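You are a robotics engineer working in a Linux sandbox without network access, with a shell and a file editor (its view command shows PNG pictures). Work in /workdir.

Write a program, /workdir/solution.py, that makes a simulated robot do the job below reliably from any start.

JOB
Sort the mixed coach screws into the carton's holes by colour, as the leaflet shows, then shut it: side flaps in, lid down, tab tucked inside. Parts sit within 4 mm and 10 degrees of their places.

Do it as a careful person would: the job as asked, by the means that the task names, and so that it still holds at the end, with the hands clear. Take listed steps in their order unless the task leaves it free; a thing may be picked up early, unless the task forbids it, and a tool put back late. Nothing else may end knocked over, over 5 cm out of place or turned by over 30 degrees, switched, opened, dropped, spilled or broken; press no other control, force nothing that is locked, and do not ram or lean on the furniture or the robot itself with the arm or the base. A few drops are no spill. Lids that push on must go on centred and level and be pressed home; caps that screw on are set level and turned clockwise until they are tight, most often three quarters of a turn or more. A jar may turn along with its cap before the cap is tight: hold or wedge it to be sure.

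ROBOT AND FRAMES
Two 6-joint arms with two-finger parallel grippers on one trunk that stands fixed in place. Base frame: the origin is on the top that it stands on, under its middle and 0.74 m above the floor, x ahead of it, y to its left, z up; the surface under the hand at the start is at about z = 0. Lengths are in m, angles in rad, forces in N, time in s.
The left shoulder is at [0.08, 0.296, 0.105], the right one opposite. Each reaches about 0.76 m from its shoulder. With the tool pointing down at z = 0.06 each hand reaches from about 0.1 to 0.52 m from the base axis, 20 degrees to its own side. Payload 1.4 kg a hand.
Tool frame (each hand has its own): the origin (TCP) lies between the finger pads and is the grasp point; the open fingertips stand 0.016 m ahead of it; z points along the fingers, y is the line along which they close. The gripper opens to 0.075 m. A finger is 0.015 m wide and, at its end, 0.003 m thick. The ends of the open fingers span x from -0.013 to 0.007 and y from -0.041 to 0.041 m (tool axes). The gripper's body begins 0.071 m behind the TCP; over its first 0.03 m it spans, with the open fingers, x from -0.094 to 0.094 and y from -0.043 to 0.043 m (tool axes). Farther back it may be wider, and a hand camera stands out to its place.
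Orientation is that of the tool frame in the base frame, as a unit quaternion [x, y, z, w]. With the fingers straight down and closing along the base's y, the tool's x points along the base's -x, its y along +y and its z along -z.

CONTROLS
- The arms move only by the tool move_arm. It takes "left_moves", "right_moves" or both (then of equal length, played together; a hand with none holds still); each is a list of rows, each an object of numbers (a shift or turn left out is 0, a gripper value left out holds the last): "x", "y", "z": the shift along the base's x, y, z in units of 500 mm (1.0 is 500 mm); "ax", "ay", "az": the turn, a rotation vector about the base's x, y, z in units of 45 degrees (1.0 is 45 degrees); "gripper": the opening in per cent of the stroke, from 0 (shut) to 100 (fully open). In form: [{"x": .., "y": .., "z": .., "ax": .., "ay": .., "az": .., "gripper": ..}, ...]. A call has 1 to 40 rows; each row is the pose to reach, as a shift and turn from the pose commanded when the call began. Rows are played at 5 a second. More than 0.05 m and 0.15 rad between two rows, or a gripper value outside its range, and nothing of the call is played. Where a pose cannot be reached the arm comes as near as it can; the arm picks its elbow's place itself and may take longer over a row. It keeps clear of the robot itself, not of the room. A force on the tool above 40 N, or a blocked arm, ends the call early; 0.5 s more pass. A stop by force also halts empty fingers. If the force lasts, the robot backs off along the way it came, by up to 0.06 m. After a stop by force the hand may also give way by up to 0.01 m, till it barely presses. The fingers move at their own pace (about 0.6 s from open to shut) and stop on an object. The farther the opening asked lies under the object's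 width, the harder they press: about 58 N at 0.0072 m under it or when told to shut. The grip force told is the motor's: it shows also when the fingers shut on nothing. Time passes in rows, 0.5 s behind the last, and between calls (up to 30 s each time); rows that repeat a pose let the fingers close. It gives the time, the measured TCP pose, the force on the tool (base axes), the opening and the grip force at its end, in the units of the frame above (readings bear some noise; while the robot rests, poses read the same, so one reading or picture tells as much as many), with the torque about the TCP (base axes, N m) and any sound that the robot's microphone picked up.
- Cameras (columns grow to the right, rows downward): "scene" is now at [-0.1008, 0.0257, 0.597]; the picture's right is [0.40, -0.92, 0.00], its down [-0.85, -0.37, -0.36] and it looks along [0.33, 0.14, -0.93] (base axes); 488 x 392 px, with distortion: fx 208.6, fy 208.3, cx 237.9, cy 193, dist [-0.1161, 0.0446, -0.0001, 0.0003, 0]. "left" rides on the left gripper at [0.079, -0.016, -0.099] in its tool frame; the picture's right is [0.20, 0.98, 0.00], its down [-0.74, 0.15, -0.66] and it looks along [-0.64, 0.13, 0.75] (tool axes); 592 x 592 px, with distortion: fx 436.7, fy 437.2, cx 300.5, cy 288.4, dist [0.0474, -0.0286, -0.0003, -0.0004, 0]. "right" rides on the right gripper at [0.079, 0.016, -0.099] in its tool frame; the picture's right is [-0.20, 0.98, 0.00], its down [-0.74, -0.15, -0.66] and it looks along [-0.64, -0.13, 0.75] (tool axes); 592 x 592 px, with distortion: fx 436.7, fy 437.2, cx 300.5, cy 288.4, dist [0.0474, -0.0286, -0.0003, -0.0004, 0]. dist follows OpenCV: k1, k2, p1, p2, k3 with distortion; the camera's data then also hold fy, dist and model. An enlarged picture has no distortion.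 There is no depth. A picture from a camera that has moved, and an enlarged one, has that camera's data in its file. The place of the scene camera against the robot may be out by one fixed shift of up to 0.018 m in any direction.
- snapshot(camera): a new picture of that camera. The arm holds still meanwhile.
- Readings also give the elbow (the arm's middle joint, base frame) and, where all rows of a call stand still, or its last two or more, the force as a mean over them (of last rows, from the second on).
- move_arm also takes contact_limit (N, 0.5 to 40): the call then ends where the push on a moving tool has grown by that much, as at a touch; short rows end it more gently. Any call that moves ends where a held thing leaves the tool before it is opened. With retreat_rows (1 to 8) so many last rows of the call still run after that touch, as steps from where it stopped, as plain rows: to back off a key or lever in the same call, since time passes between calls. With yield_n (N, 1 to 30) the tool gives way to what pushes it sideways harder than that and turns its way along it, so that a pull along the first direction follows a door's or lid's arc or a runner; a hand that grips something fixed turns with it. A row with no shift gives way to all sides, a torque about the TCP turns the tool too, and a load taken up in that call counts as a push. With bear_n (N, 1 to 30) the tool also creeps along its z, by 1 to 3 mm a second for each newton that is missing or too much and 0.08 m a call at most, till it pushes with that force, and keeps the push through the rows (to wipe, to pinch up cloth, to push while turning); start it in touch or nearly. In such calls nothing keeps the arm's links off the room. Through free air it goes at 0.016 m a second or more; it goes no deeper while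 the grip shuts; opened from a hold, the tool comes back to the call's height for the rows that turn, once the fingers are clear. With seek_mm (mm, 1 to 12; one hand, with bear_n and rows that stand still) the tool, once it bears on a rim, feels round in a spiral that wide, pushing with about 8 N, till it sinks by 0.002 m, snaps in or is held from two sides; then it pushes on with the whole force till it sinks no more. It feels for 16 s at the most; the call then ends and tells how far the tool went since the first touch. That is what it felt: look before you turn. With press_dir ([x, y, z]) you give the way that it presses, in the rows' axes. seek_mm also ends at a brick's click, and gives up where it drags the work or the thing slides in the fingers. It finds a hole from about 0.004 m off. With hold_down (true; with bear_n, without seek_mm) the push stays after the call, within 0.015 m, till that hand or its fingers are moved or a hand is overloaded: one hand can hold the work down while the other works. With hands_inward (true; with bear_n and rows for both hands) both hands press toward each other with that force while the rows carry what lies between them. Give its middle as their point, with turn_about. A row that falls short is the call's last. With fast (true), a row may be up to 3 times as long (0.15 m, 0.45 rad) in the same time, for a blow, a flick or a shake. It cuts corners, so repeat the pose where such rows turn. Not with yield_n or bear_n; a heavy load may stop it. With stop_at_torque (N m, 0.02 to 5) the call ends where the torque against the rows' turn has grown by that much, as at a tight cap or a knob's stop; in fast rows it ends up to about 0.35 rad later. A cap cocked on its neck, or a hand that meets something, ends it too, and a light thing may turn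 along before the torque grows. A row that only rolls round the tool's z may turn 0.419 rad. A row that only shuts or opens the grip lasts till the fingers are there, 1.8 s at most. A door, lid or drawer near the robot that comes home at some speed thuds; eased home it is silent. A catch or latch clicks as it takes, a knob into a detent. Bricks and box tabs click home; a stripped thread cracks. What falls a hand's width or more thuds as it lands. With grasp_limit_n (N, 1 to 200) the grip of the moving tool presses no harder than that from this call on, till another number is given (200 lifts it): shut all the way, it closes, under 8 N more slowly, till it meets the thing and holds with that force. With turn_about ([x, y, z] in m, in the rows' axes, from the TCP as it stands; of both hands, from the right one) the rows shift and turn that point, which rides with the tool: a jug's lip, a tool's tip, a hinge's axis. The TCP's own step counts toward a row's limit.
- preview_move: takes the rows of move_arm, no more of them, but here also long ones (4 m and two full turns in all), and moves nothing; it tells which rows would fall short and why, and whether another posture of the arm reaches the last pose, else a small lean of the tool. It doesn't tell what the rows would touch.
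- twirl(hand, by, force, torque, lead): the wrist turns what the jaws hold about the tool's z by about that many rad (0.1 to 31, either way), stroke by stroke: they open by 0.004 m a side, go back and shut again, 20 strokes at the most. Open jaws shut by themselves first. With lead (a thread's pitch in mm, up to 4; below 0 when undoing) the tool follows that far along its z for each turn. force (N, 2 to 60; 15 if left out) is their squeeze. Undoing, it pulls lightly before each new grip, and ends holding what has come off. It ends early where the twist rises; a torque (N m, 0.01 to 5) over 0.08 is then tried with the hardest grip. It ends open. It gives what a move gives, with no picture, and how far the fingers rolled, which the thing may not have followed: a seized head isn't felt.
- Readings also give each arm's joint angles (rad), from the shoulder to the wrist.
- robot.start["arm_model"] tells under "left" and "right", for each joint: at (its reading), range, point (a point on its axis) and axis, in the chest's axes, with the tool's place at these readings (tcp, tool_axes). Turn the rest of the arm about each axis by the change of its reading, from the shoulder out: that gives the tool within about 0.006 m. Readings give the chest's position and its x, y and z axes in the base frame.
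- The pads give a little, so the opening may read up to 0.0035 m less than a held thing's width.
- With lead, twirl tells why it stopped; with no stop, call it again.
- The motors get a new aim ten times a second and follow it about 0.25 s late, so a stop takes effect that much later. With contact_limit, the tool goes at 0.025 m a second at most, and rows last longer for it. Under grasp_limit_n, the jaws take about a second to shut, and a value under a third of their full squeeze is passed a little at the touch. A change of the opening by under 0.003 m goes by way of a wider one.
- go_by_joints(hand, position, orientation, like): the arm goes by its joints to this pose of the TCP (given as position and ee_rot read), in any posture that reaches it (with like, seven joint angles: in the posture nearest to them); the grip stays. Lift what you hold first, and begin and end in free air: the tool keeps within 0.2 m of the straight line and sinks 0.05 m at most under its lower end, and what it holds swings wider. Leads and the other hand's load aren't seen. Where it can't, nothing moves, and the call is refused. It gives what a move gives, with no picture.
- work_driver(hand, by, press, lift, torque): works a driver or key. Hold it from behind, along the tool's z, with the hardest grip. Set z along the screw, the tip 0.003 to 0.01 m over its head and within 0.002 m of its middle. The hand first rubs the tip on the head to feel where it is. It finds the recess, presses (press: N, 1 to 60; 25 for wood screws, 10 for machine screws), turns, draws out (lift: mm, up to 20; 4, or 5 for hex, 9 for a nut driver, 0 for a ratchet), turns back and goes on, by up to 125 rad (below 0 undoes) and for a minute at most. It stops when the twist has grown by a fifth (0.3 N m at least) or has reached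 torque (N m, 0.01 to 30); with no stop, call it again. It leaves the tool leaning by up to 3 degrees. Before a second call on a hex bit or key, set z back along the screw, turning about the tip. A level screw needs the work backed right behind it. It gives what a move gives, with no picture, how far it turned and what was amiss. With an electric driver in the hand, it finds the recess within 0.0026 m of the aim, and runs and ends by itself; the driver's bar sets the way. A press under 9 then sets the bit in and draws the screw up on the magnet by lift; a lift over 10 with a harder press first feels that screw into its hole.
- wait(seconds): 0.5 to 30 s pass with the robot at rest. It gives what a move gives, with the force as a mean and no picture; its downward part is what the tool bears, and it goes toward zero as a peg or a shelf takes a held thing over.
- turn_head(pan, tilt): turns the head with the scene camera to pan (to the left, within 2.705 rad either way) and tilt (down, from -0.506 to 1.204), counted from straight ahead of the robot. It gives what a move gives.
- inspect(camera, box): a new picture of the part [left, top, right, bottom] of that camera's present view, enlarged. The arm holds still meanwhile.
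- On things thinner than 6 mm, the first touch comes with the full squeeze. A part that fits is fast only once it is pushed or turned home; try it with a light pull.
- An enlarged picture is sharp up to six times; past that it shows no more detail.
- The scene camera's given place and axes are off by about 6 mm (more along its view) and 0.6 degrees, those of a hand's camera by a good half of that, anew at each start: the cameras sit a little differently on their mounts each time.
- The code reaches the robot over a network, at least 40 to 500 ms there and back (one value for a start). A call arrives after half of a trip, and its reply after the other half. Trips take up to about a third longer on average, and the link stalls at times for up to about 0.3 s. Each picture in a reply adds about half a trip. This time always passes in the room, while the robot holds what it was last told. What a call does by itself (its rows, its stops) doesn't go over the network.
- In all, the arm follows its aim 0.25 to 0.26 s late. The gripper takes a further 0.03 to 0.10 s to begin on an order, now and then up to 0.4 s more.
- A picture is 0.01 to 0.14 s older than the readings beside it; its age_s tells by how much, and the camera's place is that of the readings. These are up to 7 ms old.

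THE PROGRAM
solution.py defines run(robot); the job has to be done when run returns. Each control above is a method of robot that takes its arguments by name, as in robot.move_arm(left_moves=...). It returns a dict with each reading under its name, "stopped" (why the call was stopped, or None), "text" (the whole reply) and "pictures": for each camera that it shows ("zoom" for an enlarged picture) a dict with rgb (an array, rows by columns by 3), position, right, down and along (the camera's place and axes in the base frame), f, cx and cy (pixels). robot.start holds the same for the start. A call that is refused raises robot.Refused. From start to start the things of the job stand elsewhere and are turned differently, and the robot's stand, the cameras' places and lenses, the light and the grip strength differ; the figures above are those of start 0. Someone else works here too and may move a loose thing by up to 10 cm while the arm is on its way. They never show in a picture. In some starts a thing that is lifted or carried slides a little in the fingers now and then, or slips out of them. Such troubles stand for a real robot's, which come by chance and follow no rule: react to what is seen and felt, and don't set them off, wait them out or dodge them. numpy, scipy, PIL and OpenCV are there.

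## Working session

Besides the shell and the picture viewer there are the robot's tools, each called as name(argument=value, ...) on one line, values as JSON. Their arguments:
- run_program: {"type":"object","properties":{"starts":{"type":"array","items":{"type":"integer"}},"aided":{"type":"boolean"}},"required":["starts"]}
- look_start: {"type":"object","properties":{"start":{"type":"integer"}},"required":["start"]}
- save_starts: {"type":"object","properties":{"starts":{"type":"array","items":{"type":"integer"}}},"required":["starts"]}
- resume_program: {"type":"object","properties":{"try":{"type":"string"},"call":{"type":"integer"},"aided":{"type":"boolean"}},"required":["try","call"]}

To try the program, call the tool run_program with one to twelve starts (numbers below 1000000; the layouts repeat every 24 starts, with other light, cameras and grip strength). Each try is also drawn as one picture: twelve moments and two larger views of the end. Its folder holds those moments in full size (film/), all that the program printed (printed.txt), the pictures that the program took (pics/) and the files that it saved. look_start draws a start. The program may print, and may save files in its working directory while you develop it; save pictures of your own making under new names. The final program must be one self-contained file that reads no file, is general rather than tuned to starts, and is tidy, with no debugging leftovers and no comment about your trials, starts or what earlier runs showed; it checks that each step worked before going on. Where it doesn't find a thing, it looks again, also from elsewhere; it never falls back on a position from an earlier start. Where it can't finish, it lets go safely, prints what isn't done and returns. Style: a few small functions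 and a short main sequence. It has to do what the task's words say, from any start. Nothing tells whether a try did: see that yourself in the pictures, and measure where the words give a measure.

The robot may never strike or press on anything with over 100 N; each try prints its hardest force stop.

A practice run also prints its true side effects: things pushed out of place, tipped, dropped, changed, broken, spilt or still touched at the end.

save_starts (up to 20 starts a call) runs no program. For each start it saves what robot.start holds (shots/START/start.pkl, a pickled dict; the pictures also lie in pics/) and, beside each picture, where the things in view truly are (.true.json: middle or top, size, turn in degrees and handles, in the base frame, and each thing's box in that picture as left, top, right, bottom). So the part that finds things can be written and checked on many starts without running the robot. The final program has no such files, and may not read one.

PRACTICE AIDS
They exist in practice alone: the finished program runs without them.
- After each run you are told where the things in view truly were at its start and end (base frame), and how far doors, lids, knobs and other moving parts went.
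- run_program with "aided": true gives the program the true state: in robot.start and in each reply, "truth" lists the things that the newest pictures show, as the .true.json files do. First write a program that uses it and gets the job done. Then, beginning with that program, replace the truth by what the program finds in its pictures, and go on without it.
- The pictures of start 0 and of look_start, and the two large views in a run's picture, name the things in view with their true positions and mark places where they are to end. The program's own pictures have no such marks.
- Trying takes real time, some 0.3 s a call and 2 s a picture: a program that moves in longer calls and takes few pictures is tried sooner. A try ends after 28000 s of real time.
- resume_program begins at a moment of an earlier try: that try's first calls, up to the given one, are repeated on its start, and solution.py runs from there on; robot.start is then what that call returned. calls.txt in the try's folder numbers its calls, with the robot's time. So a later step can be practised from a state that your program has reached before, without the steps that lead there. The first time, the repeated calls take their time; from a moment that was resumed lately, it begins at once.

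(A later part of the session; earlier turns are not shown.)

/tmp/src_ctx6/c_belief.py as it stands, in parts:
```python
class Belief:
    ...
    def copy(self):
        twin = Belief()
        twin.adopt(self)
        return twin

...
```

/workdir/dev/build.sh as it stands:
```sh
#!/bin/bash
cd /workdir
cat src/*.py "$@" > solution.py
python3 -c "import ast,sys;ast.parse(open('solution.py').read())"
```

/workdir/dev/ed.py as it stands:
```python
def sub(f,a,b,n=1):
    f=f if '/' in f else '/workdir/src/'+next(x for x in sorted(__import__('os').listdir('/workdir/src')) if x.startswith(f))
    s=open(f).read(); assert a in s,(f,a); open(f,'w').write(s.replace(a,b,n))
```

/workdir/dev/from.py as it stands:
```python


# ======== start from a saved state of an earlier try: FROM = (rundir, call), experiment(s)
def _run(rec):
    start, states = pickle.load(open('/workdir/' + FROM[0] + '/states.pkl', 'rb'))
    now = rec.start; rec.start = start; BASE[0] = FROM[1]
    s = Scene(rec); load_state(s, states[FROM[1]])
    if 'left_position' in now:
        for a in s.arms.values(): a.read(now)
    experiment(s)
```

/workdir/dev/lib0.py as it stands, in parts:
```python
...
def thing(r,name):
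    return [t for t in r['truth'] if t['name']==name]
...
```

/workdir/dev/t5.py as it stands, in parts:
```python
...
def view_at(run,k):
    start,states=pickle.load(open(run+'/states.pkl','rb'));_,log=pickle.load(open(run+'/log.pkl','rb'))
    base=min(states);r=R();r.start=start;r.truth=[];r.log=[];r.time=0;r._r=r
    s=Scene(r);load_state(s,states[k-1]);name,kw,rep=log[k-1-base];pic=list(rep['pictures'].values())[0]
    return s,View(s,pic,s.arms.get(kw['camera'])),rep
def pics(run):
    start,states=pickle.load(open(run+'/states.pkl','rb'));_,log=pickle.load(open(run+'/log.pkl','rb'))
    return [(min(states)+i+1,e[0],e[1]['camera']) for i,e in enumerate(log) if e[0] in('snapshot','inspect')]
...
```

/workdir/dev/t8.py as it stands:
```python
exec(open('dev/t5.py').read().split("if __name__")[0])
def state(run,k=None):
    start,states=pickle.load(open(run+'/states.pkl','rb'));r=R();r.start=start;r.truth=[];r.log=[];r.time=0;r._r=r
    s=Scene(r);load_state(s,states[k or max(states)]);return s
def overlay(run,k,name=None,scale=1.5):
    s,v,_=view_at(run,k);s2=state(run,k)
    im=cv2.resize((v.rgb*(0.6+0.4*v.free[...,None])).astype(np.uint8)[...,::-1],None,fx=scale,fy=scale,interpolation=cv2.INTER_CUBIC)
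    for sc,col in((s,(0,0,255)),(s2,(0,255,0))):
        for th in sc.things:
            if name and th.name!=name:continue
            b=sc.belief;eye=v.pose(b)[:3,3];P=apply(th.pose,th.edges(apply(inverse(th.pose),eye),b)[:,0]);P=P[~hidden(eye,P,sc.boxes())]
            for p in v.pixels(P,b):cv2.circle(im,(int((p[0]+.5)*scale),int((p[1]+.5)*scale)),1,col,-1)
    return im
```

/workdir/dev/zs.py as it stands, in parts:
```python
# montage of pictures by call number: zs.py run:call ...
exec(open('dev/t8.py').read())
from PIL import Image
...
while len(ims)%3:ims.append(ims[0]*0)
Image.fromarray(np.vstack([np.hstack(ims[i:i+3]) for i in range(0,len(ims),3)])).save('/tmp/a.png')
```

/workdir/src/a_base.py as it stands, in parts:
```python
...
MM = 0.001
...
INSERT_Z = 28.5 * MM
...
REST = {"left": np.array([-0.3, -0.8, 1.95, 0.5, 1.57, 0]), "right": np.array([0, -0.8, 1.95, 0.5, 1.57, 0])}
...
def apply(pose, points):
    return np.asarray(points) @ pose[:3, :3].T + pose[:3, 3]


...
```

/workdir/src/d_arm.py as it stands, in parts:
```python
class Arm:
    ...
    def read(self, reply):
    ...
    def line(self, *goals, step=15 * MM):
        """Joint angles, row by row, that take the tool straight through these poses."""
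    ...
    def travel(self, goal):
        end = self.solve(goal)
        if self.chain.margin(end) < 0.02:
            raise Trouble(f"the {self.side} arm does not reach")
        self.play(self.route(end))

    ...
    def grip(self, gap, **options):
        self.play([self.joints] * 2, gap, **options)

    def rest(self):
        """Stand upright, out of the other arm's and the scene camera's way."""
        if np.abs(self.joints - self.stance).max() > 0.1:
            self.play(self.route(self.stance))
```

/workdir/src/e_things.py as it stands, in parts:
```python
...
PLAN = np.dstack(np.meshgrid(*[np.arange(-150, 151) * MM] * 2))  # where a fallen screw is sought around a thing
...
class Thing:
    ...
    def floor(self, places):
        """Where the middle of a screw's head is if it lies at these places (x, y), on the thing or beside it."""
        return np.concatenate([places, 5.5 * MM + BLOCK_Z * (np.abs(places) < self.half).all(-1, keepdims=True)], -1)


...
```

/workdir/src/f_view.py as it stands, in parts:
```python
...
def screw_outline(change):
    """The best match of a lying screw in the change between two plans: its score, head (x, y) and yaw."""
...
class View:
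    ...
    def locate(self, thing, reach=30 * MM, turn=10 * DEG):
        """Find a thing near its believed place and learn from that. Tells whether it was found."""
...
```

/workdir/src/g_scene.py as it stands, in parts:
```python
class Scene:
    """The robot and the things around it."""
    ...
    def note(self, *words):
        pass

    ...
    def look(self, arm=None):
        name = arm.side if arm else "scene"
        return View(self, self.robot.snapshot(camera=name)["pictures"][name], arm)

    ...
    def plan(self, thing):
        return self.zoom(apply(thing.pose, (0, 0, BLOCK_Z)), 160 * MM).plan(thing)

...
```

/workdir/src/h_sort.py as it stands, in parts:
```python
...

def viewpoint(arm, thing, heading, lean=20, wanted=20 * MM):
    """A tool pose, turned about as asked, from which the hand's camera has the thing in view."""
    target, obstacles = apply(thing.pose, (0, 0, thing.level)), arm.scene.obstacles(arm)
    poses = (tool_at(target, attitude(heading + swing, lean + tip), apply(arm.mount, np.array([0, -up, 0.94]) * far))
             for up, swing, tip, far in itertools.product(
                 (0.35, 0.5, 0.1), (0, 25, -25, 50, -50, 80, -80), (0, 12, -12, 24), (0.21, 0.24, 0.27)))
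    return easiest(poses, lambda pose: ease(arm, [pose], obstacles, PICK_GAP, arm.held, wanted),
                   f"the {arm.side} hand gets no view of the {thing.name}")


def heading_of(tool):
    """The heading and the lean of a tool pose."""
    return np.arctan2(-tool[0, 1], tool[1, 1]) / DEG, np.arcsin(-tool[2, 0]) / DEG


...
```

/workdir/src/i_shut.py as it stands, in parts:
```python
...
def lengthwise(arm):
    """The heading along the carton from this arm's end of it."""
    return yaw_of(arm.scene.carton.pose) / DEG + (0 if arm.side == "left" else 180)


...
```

```bash
cd /workdir; cat > dev/nt.sh <<'EOF'
grep -vE "colours|tips|over hole|probe|plan |seated|gripped|leaflet|^ |Traceback|Error|practice" $1/notes.txt | cut -c1-130 | head -${2:-40}
EOF
for r in 75 76 77 78; do echo == $r; bash dev/nt.sh runs/043_start$r 42; done
```

```text
== 75
#13 t10 fallen 0 None 0 0
#37 t74 DROP at [198.73 193.63 142.7 ]
#48 t82 fallen 1.75 carton [-23.  32.] 175 y[224 194  33] t84
#48 t82 take right [66.2 29.7] -0.24 [ 0.  0. 12.]
#58 t143 down [-0.6 -1.5  1.3] [0.49 0.13 5.53] y[231 198  33] t86
#59 t144 nipped 0 y[237 229  33] t86
#60 t146 TROUBLE the fingers did not get the fallen screw
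#72 t157 fallen 1.79 carton [-30.  31.] 180 y[237 229  33] t86
#72 t157 take left [-101 -20] -2.29e-17 [-22.55   0.     3.79]
#79 t208 down [-0.8 -1.9  7.4] [ 4.57 -2.08  7.23] y[240 230  34] t85
#80 t209 nipped 0 y[238 230  33] t86
#81 t211 TROUBLE the fingers did not get the fallen screw
#93 t222 fallen 1.86 carton [-31.  32.] 185 y[238 230  33] t86
#93 t222 take left [-75.8 -4.83] 0.259 [-23.91   0.     9.91]
#101 t277 down [-0.4 -0.1  1.1] [ 0.82 -0.9   0.78] y[238 230  33] t86
#102 t279 nipped 0.0062 y[239 230  33] t85
#103 t282 put first block None [-164 -5] [0.96 0.28 0.  ]
#109 t292 loose 0.0072 y[173 -49  42] t85
#110 t294 stood 0.0072 [0.6 0.7 0.6] y[172 -50  35] t85
#116 t305 fallen 2 first block [-2.  2.] 90 y[172 -48  33] t86
#116 t305 take left [-164 10] -4.42e-49 [ 0.  0. 12.]
#126 t335 down [ 0.  -0.5  0.5] [ 1.51 -0.61  0.99] y[172 -48  33] t86
#127 t337 nipped 0.0134 y[173 -49  33] t85
#128 t340 put first block None [-164 10] [0.96 0.27 0.  ]
#134 t349 loose 0.0142 y[170 -50  43] t85
#135 t351 stood 0.0142 [-0.6  0.1  0.1] y[170 -50  37] t85
#141 t361 fallen 1.87 first block [1. 0.] 95 y[170 -50  33] t86
#141 t361 take left [-159 10] -3.01e-49 [ 0.  0. 12.]
#151 t392 down [ 0.5 -0.9  0.5] [ 1.34 -0.55  1.28] y[170 -50  33] t86
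#152 t394 nipped 0.0135 y[171 -50  34] t87
#153 t397 put first block None [-164 10] [0.96 0.27 0.  ]
#162 t409 loose 0.014 y[169 -50  45] t87
#163 t411 stood 0.014 [-0.1 -0.6 -0.2] y[169 -50  39] t87
#169 t422 fallen 1.9 first block [ 0. -1.] 90 y[171 -50  33] t86
#169 t422 take left [-164 -5] -4.42e-49 [ 0.  0. 12.]
#179 t452 down [ 0.5  2.4 -0.6] [ 1.11 -0.23  2.37] y[171 -50  33] t86
#180 t453 nipped 0.0133 y[171 -50  33] t85
#181 t456 put first block None [-164 -5] [0.96 0.27 0.  ]
#190 t470 loose 0.0142 y[173 -49  43] t86
#191 t471 stood 0.0142 [ 0.2 -0.3 -1.2] y[172 -50  37] t85
#193 t475 TROUBLE not every screw is to be seen
real 881 s cpu 190
== 76
#13 t9 fallen 0 None 0 0
#40 t72 DROP at [176.07 163.1  120.36]
#51 t79 fallen 1.63 carton [-32.  21.] 300 y[188 160  33] t86
#51 t79 take left [-148 10] 0 [ 0.  0. 12.]
#61 t126 down [ 0.6 -0.3  0.3] [0.7  0.91 0.09] y[188 160  33] t86
#62 t127 nipped 0.0138 y[187 159  33] t85
#63 t130 put second block None [-13.8 10] [ 0.97 -0.24  0.  ]
#69 t143 loose 0.0143 y[247 422  44] t86
#70 t144 stood 0.0143 [ 0.1 -0.2  0.9] y[248 422  36] t86
#76 t151 fallen 1.5 second block [ 3. -3.] 95 y[248 422  33] t86
#76 t151 take left [-8.65 25] 0 [ 0.  0. 12.]
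#83 t174 down [-1.6  0.6  2.7] [0.74 0.81 1.96] y[248 422  33] t86
#84 t175 nipped 0.0137 y[250 421  34] t87
#85 t178 put first block None [-63.7 25] [ 0.44 -0.9   0.  ]
#94 t194 loose 0.0145 y[ 231 -155   42] t86
#95 t195 stood 0.0145 [-0.4  1.4  0. ] y[ 232 -156   39] t86
#101 t204 fallen 1.82 first block [4. 2.] 355 y[ 232 -156   33] t86
#101 t204 take right [111 10] -4.42e-49 [ 0.  0. 12.]
#109 t230 down [ 0.2 -0.1  3.2] [ 1.25 -0.32  2.33] y[ 232 -156   33] t86
#110 t231 nipped 0.0134 y[ 231 -157   33] t86
#111 t234 put first block None [117 10] [ 0.45 -0.89  0.  ]
#118 t243 loose 0.0141 y[ 229 -152   42] t86
#119 t245 stood 0.0141 [-0.1  0.5  2.8] y[ 228 -153   33] t86
#125 t253 fallen 1.79 first block [ 0. -4.] 5 y[ 228 -153   33] t86
#125 t253 take right [122 10] -3.01e-49 [ 0.  0. 12.]
#135 t280 down [0.7 0.  3.6] [-0.17  0.31  2.05] y[ 228 -153   33] t86
#136 t282 nipped 0.0134 y[ 227 -155   33] t85
#137 t284 put first block None [117 10] [ 0.45 -0.89  0.  ]
#143 t292 loose 0.0144 y[ 229 -155   42] t86
#144 t294 stood 0.0144 [0.5 1.1 0.9] y[ 229 -153   34] t85
#146 t297 TROUBLE not every screw is to be seen
#157 t306 fallen 1.84 first block [1. 0.] 0 y[ 229 -153   33] t86
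#157 t306 take left [-63 25] 0 [ 0.  0. 12.]
#164 t345 down [-0.9  0.6  1.5] [-0.66  0.97  1.72] y[ 229 -153   33] t86
#165 t346 nipped 0.0136 y[ 230 -154   34] t87
#166 t349 put first block None [-63.1 25] [ 0.45 -0.89  0.  ]
#175 t359 loose 0.0145 y[ 231 -152   43] t87
#176 t361 stood 0.0145 [ 0.  -0.8  0.1] y[ 231 -152   36] t87
#182 t368 fallen 1.83 first block [1. 2.] 0 y[ 231 -153   33] t86
#182 t368 take left [-63 25] 0 [ 0.  0. 12.]
#190 t392 down [-0.8 -1.3  3.7] [-1.97  0.49  1.88] y[ 231 -153   33] t86
#191 t394 nipped 0.0137 y[ 232 -153   33] t85
== 77
#13 t13 fallen 0 None 0 0
#102 t209 DROP at [256.53 -45.23 148.28]
#113 t217 fallen 0.528 carton [-150.  113.] 0 y[250 -36   5] t86
#116 t217 filled 3 0.022
#121 t273 fallen 1.07 carton [58. 76.] 170
#121 t273 TROUBLE no hand gets at the fallen screw
#132 t295 fallen 0.356 carton [-150.  113.] 0
#135 t295 filled 3 0.0239
#140 t347 locate right carton 14 0.737 0 MOVED prior err [-2.33 -3.17] 0.1
#140 t347 TROUBLE the carton is not where it was
#151 t357 fallen 0.73 carton [-150.  113.] 0
#154 t357 filled 3 0.0273
#159 t413 fallen 1.12 carton [ -9. -64.] 0
#159 t413 take right [89.2 -4.83] -0.259 [ 0.  0. 12.]
#169 t436 down [0.1 1.4 2.3] [-1.67  1.49  2.67]
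#170 t437 nipped 0
#171 t439 TROUBLE the fingers did not get the fallen screw
real 826 s cpu 175
== 78
#13 t8 fallen 0 None 0 0
#39 t65 DROP at [236.8  289.86 150.2 ]
#50 t71 fallen 0.326 first block [34. 98.] 0 y[283 286   5] t86
#53 t71 filled 0 0.111
#53 t71 filled 1 0.0844
#53 t71 filled 2 0.0108
#53 t71 filled 3 0.025
#58 t118 fallen 1.53 carton [-134. -122.] 90 y[283 286   5] t86
#58 t118 TROUBLE no hand gets at the fallen screw
#69 t143 fallen 0.868 second block [  43. -102.] 300
#69 t143 TROUBLE no hand gets at the fallen screw
#79 t184 fallen 0.856 second block [  42. -100.] 315
#79 t184 TROUBLE no hand gets at the fallen screw
real 494 s cpu 165
```

```bash
cd /workdir; cat > dev/t20.py <<'EOF'
exec(open('dev/t8.py').read())
from PIL import Image
Scene.note=lambda *a:None
ims=[]
for run,lo,hi in (('runs/043_start77',116,160),('runs/043_start78',53,80)):
    for k,name,cam in pics(run):
        if lo<k<=hi and cam!='scene' and len(ims)<10:
            s,v,_=view_at(run,k);ok=v.locate(s.carton);c=s.carton
            x,_,z=np.moveaxis(apply(c.pose,c.floor(PLAN)),2,0);P=np.where((x>0.1)&(z<INSERT_Z),v.plan(c),np.nan)
            sc,head,yaw=screw_outline(P)
            a=np.nan_to_num(np.exp(P)-10).clip(0,255).transpose(1,2,0).astype(np.uint8).copy()
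            p=head/MM+150;cv2.line(a,tuple(p.astype(int)),tuple((p+43*np.array([np.cos(yaw),np.sin(yaw)])).astype(int)),(255,0,0))
            a=a[::-1].copy();cv2.putText(a,'%s %d %s %.2f %s'%(run[-2:],k,cam,sc,ok),(2,12),0,.45,(0,255,0))
            ims.append(np.vstack([cv2.resize(v.rgb.astype(np.uint8),(301,301)),a]))
while len(ims)%5:ims.append(ims[0]*0)
Image.fromarray(np.vstack([np.hstack(ims[i:i+5]) for i in range(0,len(ims),5)])).save('/tmp/a.png')
EOF
python3 dev/t20.py
```

```text
(no output)
```

View /tmp/a.png

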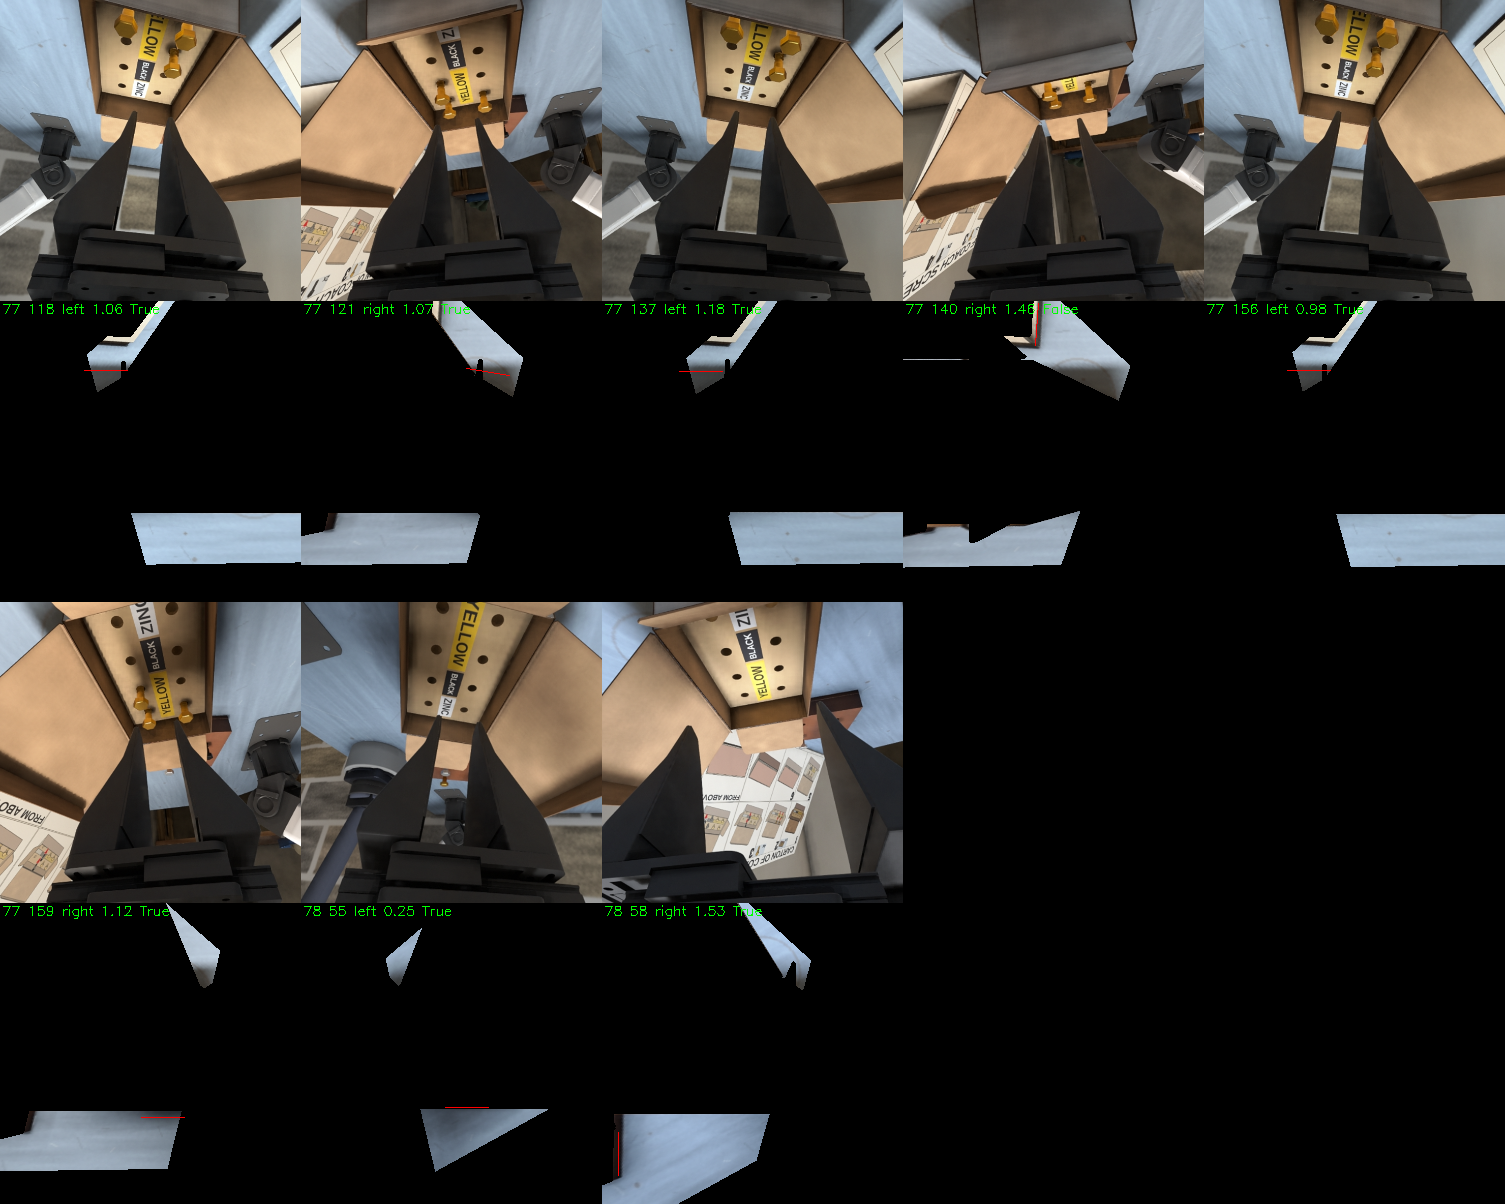

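```bash
cd /workdir
python3 - <<'EOF'
exec(open('/workdir/dev/ed.py').read())
sub('h','''def viewpoint(arm, thing, heading, lean=20, wanted=20 * MM):
    """A tool pose, turned about as asked, from which the hand's camera has the thing in view."""
    target, obstacles = apply(thing.pose, (0, 0, thing.level)), arm.scene.obstacles(arm)
''','''def viewpoint(arm, thing, heading, lean=20, wanted=20 * MM, spot=(0, 0)):
    """A tool pose, turned about as asked, from which the hand's camera has a thing, or a spot by it, in view."""
    target, obstacles = apply(thing.pose, (*spot, thing.level)), arm.scene.obstacles(arm)
''')
EOF
cat > dev/x7.py <<'EOF'
FROM=('runs/043_start78',50)
def experiment(s):
    for a in s.arms.values(): a.stance=REST[a.side]
    for arm in s.arms.values():
        s.rest(but=arm); arm.grip(0)
        for lean in (0,15):
            try: arm.travel(viewpoint(arm, s.carton, lengthwise(arm), lean, spot=(-0.1 if arm.side=='left' else 0.1, 0.02)))
            except Trouble as e: s.note('T',e); continue
            s.note('view',arm.side,heading_of(arm.pose)); s.look(arm).locate(s.carton)
EOF
dev/build.sh dev/dbg.py dev/from.py dev/x7.py; bash dev/nt.sh runs/043_start75 9 >/dev/null; grep -n "" runs/043_start75/calls.txt | sed -n '55,61p'; python3 - <<'EOF'
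import pickle,numpy as np
st,log=pickle.load(open('/workdir/runs/043_start75/log.pkl','rb'))
for k in range(49,61):
    r=log[k-1][2];print(k,log[k-1][0],[ (t['name'][:18],t['centre'],t.get('yaw')) for t in r.get('truth',[]) if t['name']=='coach screw carton'],r.get('right_finger_gap'),r.get('right_position'))
EOF
```

```text
55:55 138.7 s move_arm
56:56 139.7 s move_arm
57:57 140.8 s move_arm
58:58 142.9 s move_arm
59:59 144.3 s move_arm
60:60 145.8 s move_arm
61:61 147.7 s move_arm
49 move_arm [('coach screw carton', [0.191, 0.147, 0.028], -86.0)] 0.0196 [0.325, -0.2999, 0.3784]
50 move_arm [('coach screw carton', [0.191, 0.147, 0.028], -86.0)] 0.0196 [0.1754, 0.1333, 0.1343]
51 snapshot [('coach screw carton', [0.191, 0.147, 0.028], -86.0)] None None
52 move_arm [('coach screw carton', [0.191, 0.147, 0.028], -86.0)] 0.0196 [0.1883, 0.1622, 0.0991]
53 move_arm [('coach screw carton', [0.191, 0.147, 0.028], -86.0)] 0.0196 [0.2045, 0.1761, 0.0698]
54 move_arm [('coach screw carton', [0.191, 0.147, 0.028], -86.0)] 0.0196 [0.2049, 0.1763, 0.0684]
55 move_arm [('coach screw carton', [0.191, 0.147, 0.028], -86.0)] 0.0196 [0.2051, 0.1769, 0.0666]
56 move_arm [('coach screw carton', [0.192, 0.148, 0.028], -86.0)] 0.0196 [0.2056, 0.177, 0.0665]
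57 move_arm [('coach screw carton', [0.192, 0.148, 0.028], -86.0)] 0.0196 [0.2052, 0.1769, 0.0659]
58 move_arm [('coach screw carton', [0.197, 0.151, 0.028], -87.0)] 0.0196 [0.2119, 0.1825, 0.0609]
59 move_arm [('coach screw carton', [0.214, 0.174, 0.028], -79.0)] 0.0 [0.2127, 0.1832, 0.0626]
60 move_arm [('coach screw carton', [0.214, 0.174, 0.028], -79.0)] 0.0198 [0.2128, 0.1833, 0.0618]
```

resume_program(try="043_start78", call=50, aided=true)

```text
start 78: the program ran to its end; ended at 110 s after 11 calls; force stops 0; side effects: none; picture: runs/044_start78/film.png
truly, at the start (base frame, m): coach screw carton middle [0.205, 0.175, 0.028], turned -119.0 degrees; yellow coach screw middle [0.245, 0.343, 0.029], turned -120.0 degrees; yellow coach screw middle [0.117, -0.045, 0.029], turned -112.0 degrees; yellow coach screw middle [0.182, -0.017, 0.029], turned -112.0 degrees; black coach screw middle [0.163, -0.064, 0.029], turned -112.0 degrees; zinc coach screw middle [0.27, 0.386, 0.029], turned -120.0 degrees; zinc coach screw middle [0.135, 0.001, 0.029], turned -112.0 degrees; left coach screw carton flap middle [0.246, 0.251, 0.069], turned to 132.0 degrees (shut 0.0, open 200.0); screw block middle [0.236, 0.377, 0.014], turned -120.0 degrees; coach screw carton lid middle [0.268, 0.14, 0.092], turned to 128.0 degrees (shut 0.0, open 200.0); coach screw carton tab middle [0.289, 0.129, 0.132], turned to 36.0 degrees (shut 5.0, open 100.0); leaflet middle [0.431, 0.458, 0.133], turned -90.0 degrees; right coach screw carton flap middle [0.162, 0.099, 0.068], turned to 138.0 degrees (shut 0.0, open 200.0); screw block middle [0.149, -0.031, 0.014], turned -112.0 degrees
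truly, at the end (base frame, m): coach screw carton middle [0.205, 0.175, 0.028], turned -119.0 degrees; yellow coach screw middle [0.227, 0.411, 0.029], turned -120.0 degrees; yellow coach screw middle [0.271, 0.316, 0.005], turned -29.0 degrees; yellow coach screw middle [0.117, -0.045, 0.029], turned -112.0 degrees; yellow coach screw middle [0.182, -0.017, 0.029], turned -112.0 degrees; black coach screw middle [0.202, 0.368, 0.029], turned -120.0 degrees; black coach screw middle [0.163, -0.064, 0.029], turned -112.0 degrees; zinc coach screw middle [0.27, 0.386, 0.029], turned -120.0 degrees; zinc coach screw middle [0.135, 0.001, 0.029], turned -112.0 degrees; right coach screw carton flap middle [0.162, 0.099, 0.068], turned to 138.0 degrees (shut 0.0, open 200.0); coach screw carton lid middle [0.268, 0.14, 0.092], turned to 128.0 degrees (shut 0.0, open 200.0); coach screw carton tab middle [0.289, 0.129, 0.132], turned to 36.0 degrees (shut 5.0, open 100.0); screw block middle [0.149, -0.031, 0.014], turned -112.0 degrees; left coach screw carton flap middle [0.246, 0.251, 0.069], turned to 132.0 degrees (shut 0.0, open 200.0); leaflet middle [0.431, 0.458, 0.133], turned -90.0 degrees; screw block middle [0.236, 0.377, 0.014], turned -120.0 degrees
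truly, parts that move: left coach screw carton flap turns from 0 (shut) to 200 (open) degrees: 132 at the start, 132 to 132 on the way, 132 at the end; coach screw carton lid turns from 0 (shut) to 200 (open) degrees: 128 at the start, 128 to 128 on the way, 128 at the end; coach screw carton tab turns from 5 (shut) to 100 (open) degrees: 36 at the start, 36 to 36 on the way, 36 at the end; right coach screw carton flap turns from 0 (shut) to 200 (open) degrees: 138 at the start, 138 to 138 on the way, 138 at the end
```

```bash
cd /workdir && cp dev/final_v1.py solution.py && wc -l src/*.py dev/final_v1.py && ls runs | tail -8
```

```text
   197 src/a_base.py
    61 src/b_kin.py
    53 src/c_belief.py
   135 src/d_arm.py
   152 src/e_things.py
   228 src/f_view.py
   124 src/g_scene.py
   202 src/h_sort.py
   145 src/i_shut.py
   118 src/j_fallen.py
    53 src/z_main.py
  1270 dev/final_v1.py
  2738 total
042_start75
042_start76
042_start77
043_start75
043_start76
043_start77
043_start78
044_start78
```

```bash
cd /workdir && cat src/j_fallen.py src/z_main.py
```

```text
# ---------------------------------------------------------------- fallen screws

def best_match(changes):
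    """Of some things' changed plans, the thing by which a screw lies and that screw's pose; or None."""
    matches = [(*screw_outline(change), thing) for thing, change in changes]
    score, head, yaw, thing = max(matches, key=lambda match: match[0], default=(0, 0, 0, None))
    SCENE[0].note("fallen", score, thing and thing.name, head / MM, yaw / DEG)
    return (thing, lying(thing.pose, thing.floor(head), yaw)) if score > 0.78 else None


def peep(scene):
    """Plans of the bare table beside the carton from the hands' cameras, which see under the flaps."""
    carton = scene.carton
    for arm in scene.arms.values():
        scene.rest(but=arm)
        arm.travel(viewpoint(arm, carton, lengthwise(arm), lean=32))
        x, _, z = np.moveaxis(apply(carton.pose, carton.floor(PLAN)), 2, 0)
        yield carton, np.where((x > 0.1) & (z < INSERT_Z), check(arm, carton).plan(carton), np.nan)


def take_ways(scene, screw):
    """Grips on a lying screw, by its head if possible. Fingers that come askew turn it straight as they shut."""
    for (depth, gap), roll, swing, (back, lean), arm in itertools.product(
            ((0, 20), (24, 15), (32, 15)), (0, 15, -15), (0, 22, -22), NIPS, scene.arms.values()):
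        nip = frame(NIP_POINT, attitude(back, lean).T) @ lying(np.eye(4), (0, 0, 0), 0)
        turn = Rotation.from_euler("xz", (swing, roll), degrees=True).as_matrix()
        tool = screw @ frame((0, 0, depth * MM), turn) @ inverse(nip)
        poses = [tool @ frame((0, 0, -way * MM)) for way in (55, 30, 15, 4)]
        yield arm, gap * MM, poses, nip @ frame((0, 0, -depth * MM))


def take_ease(way):
    """How well the fingers get at a lying screw and shut on nothing else."""
    arm, gap, poses, _ = way
    obstacles = arm.scene.obstacles(arm, resting=True)
    return min(ease(arm, poses, obstacles, gap * share, wanted=2 * MM) for share in (0.85, 0.4))


def take_up(scene, thing, screw, colour):
    """Take up a screw that lies on or beside a thing. Gives the arm that holds it."""
    arm, gap, poses, held = easiest(take_ways(scene, screw), take_ease, "no hand gets at the fallen screw")
    arm.scene.note("take", arm.side, heading_of(poses[-1]), poses[-1][2, 1], held[:3, 3] / MM)
    far, _, near, close = approach(arm, thing, gap, [inverse(thing.pose) @ pose for pose in poses])
    if arm.go(near, step=5 * MM, contact_limit=15):
        raise Trouble("the fingers met something above the fallen screw")
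    arm.settle(near)
    arm.go(close @ frame((0, 0, 5.5 * MM)), step=2.5 * MM)
    arm.scene.note("down", arm.force, difference(close @ frame((0, 0, 4 * MM)), arm.pose)[:3] / MM)
    arm.grip(0)
    arm.scene.note("nipped", arm.gap)
    if not 4 * MM < arm.gap < 16 * MM:
        arm.grip(gap)
        raise Trouble("the fingers did not get the fallen screw")
    arm.held, arm.colour = held, colour
    arm.go(far, step=5 * MM)
    return arm


def stand_ways(arm):
    """The tip of the held screw into the mouth of a free socket, then its head over it and down."""
    head, shank = arm.held[:3, 3], arm.held[:3, 2]
    leans = sorted(range(-15, 56, 10), key=lambda lean: attitude(0, lean)[2] @ shank)
    for lean, heading, block, socket in itertools.product(leans, range(-135, 136, 30), arm.scene.blocks, range(4)):
        turn = attitude(heading, lean)
        if socket not in block.screws and turn[2] @ shank < -0.65 and arm.gap > 10 * MM:
            axes = [turn @ shank * (1 - share) + (0, 0, -share) for share, _ in STANDING]
            heads = [apply(block.pose, SOCKETS[socket]) - axis / np.linalg.norm(axis) * (TIP - depth * MM)
                     for axis, (_, depth) in zip(axes, STANDING)]
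            yield block, socket, [tool_at(place, turn, head) for place in heads]


def lay_ways(arm):
    """The held screw flat on the middle of a block, pointing so that it can be taken by its head."""
    for block, yaw in itertools.product(arm.scene.blocks, np.arange(4) * np.pi / 2):
        screw = lying(block.pose, block.floor(np.zeros(2)), yaw)
        if max(map(take_ease, itertools.islice(take_ways(arm.scene, screw), 6))) > 0:
            yield block, None, [raised(screw, height * MM) @ inverse(arm.held) for height in (35, 12, 2)]


def put_down(arm):
    """Stand the held screw in a socket, or else lay it down ready for that."""
    def rate(way):
        obstacles, poses = arm.scene.obstacles(arm, resting=True), way[2]
        return min(ease(arm, poses[:1], obstacles, RELEASE_GAP, arm.held, MM),
                   ease(arm, [raised(pose, 2 * MM) for pose in poses], obstacles, RELEASE_GAP, wanted=MM))

    block, socket, poses = easiest(itertools.chain(stand_ways(arm), lay_ways(arm)), rate, "no block is in reach")
    arm.scene.note("put", block.name, socket, heading_of(poses[0]), (poses[0] @ arm.held)[:3, 2])
    poses = approach(arm, block, None, [inverse(block.pose) @ pose for pose in poses])
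    arm.settle(poses[1])
    arm.grip(0, grasp_limit_n=4)  # so that the head can swivel between the fingers
    arm.scene.note("loose", arm.gap)
    arm.go(*poses[2:], step=2.5 * MM)
    arm.scene.note("stood", arm.gap, arm.force)
    arm.held = None
    arm.grip(RELEASE_GAP, grasp_limit_n=200)
    arm.go(above(arm, arm.pose))


def gather(scene):
    """Account for all the screws. One that a hand still holds, or that has fallen, goes back into a block."""
    for arm in scene.arms.values():
        if arm.held is not None:
            put_down(arm)
    for _ in range(4):
        scene.rest()
        fallen = scene.lost() and best_match(scene.changes())
        if not fallen:
            scene.count()
        if not scene.lost():
            return
        fallen = fallen or scene.tidy and best_match(peep(scene))
        if not fallen:
            break
        put_down(take_up(scene, *fallen, scene.lost()[0]))
    raise Trouble("not every screw is to be seen")


# ---------------------------------------------------------------- the job

def stand_up(scene):
    """Draw both hands back and up, away from the things, and find their cameras' places."""
    paths = {}
    for side, arm in scene.arms.items():
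        drawn_back = np.r_[arm.joints[0], -0.5, arm.joints[2:]]
        paths[arm] = arm.glide(arm.joints, drawn_back) + arm.glide(drawn_back, REST[side])
    scene.play(paths, 0)
    for arm in scene.arms.values():
        backdrop = scene.look(arm)
        arm.grip(STROKE)
        scene.look(arm).fingertips(backdrop)


def withdraw(scene):
    """Lift the hands off whatever they were at, and stand the arms up."""
    for arm in scene.arms.values():
        arm.shunned.append(arm.joints)
        if arm.pose[2, 3] < 0.1:
            arm.go(above(arm, arm.pose, least=0))
    scene.rest()


def give_up(scene):
    """Let go safely and tell what is not done."""
    for step in (withdraw, gather, withdraw):
        with contextlib.suppress(Trouble, scene.robot.Refused):
            step(scene)
    missing = [colour for hole, colour in enumerate(HOLE_COLOURS) if hole not in scene.carton.screws]
    print(f"Not done: the carton is not shut. Screws still to sort: {', '.join(missing) or 'none'}.")


def run(robot):
    scene = Scene(robot)
    for attempt in range(ATTEMPTS):
        try:
            if attempt:
                withdraw(scene)
            else:
                stand_up(scene)
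            scene.survey(*LOOKOUTS[attempt % len(LOOKOUTS)])
            gather(scene)
            sort(scene)
            shut(scene)
            print("The screws are sorted and the carton is shut.")
            return
        except (Trouble, robot.Refused) as trouble:
            print(f"Looking things over again: {trouble}.")
            scene.note("TROUBLE", trouble)
    give_up(scene)
```

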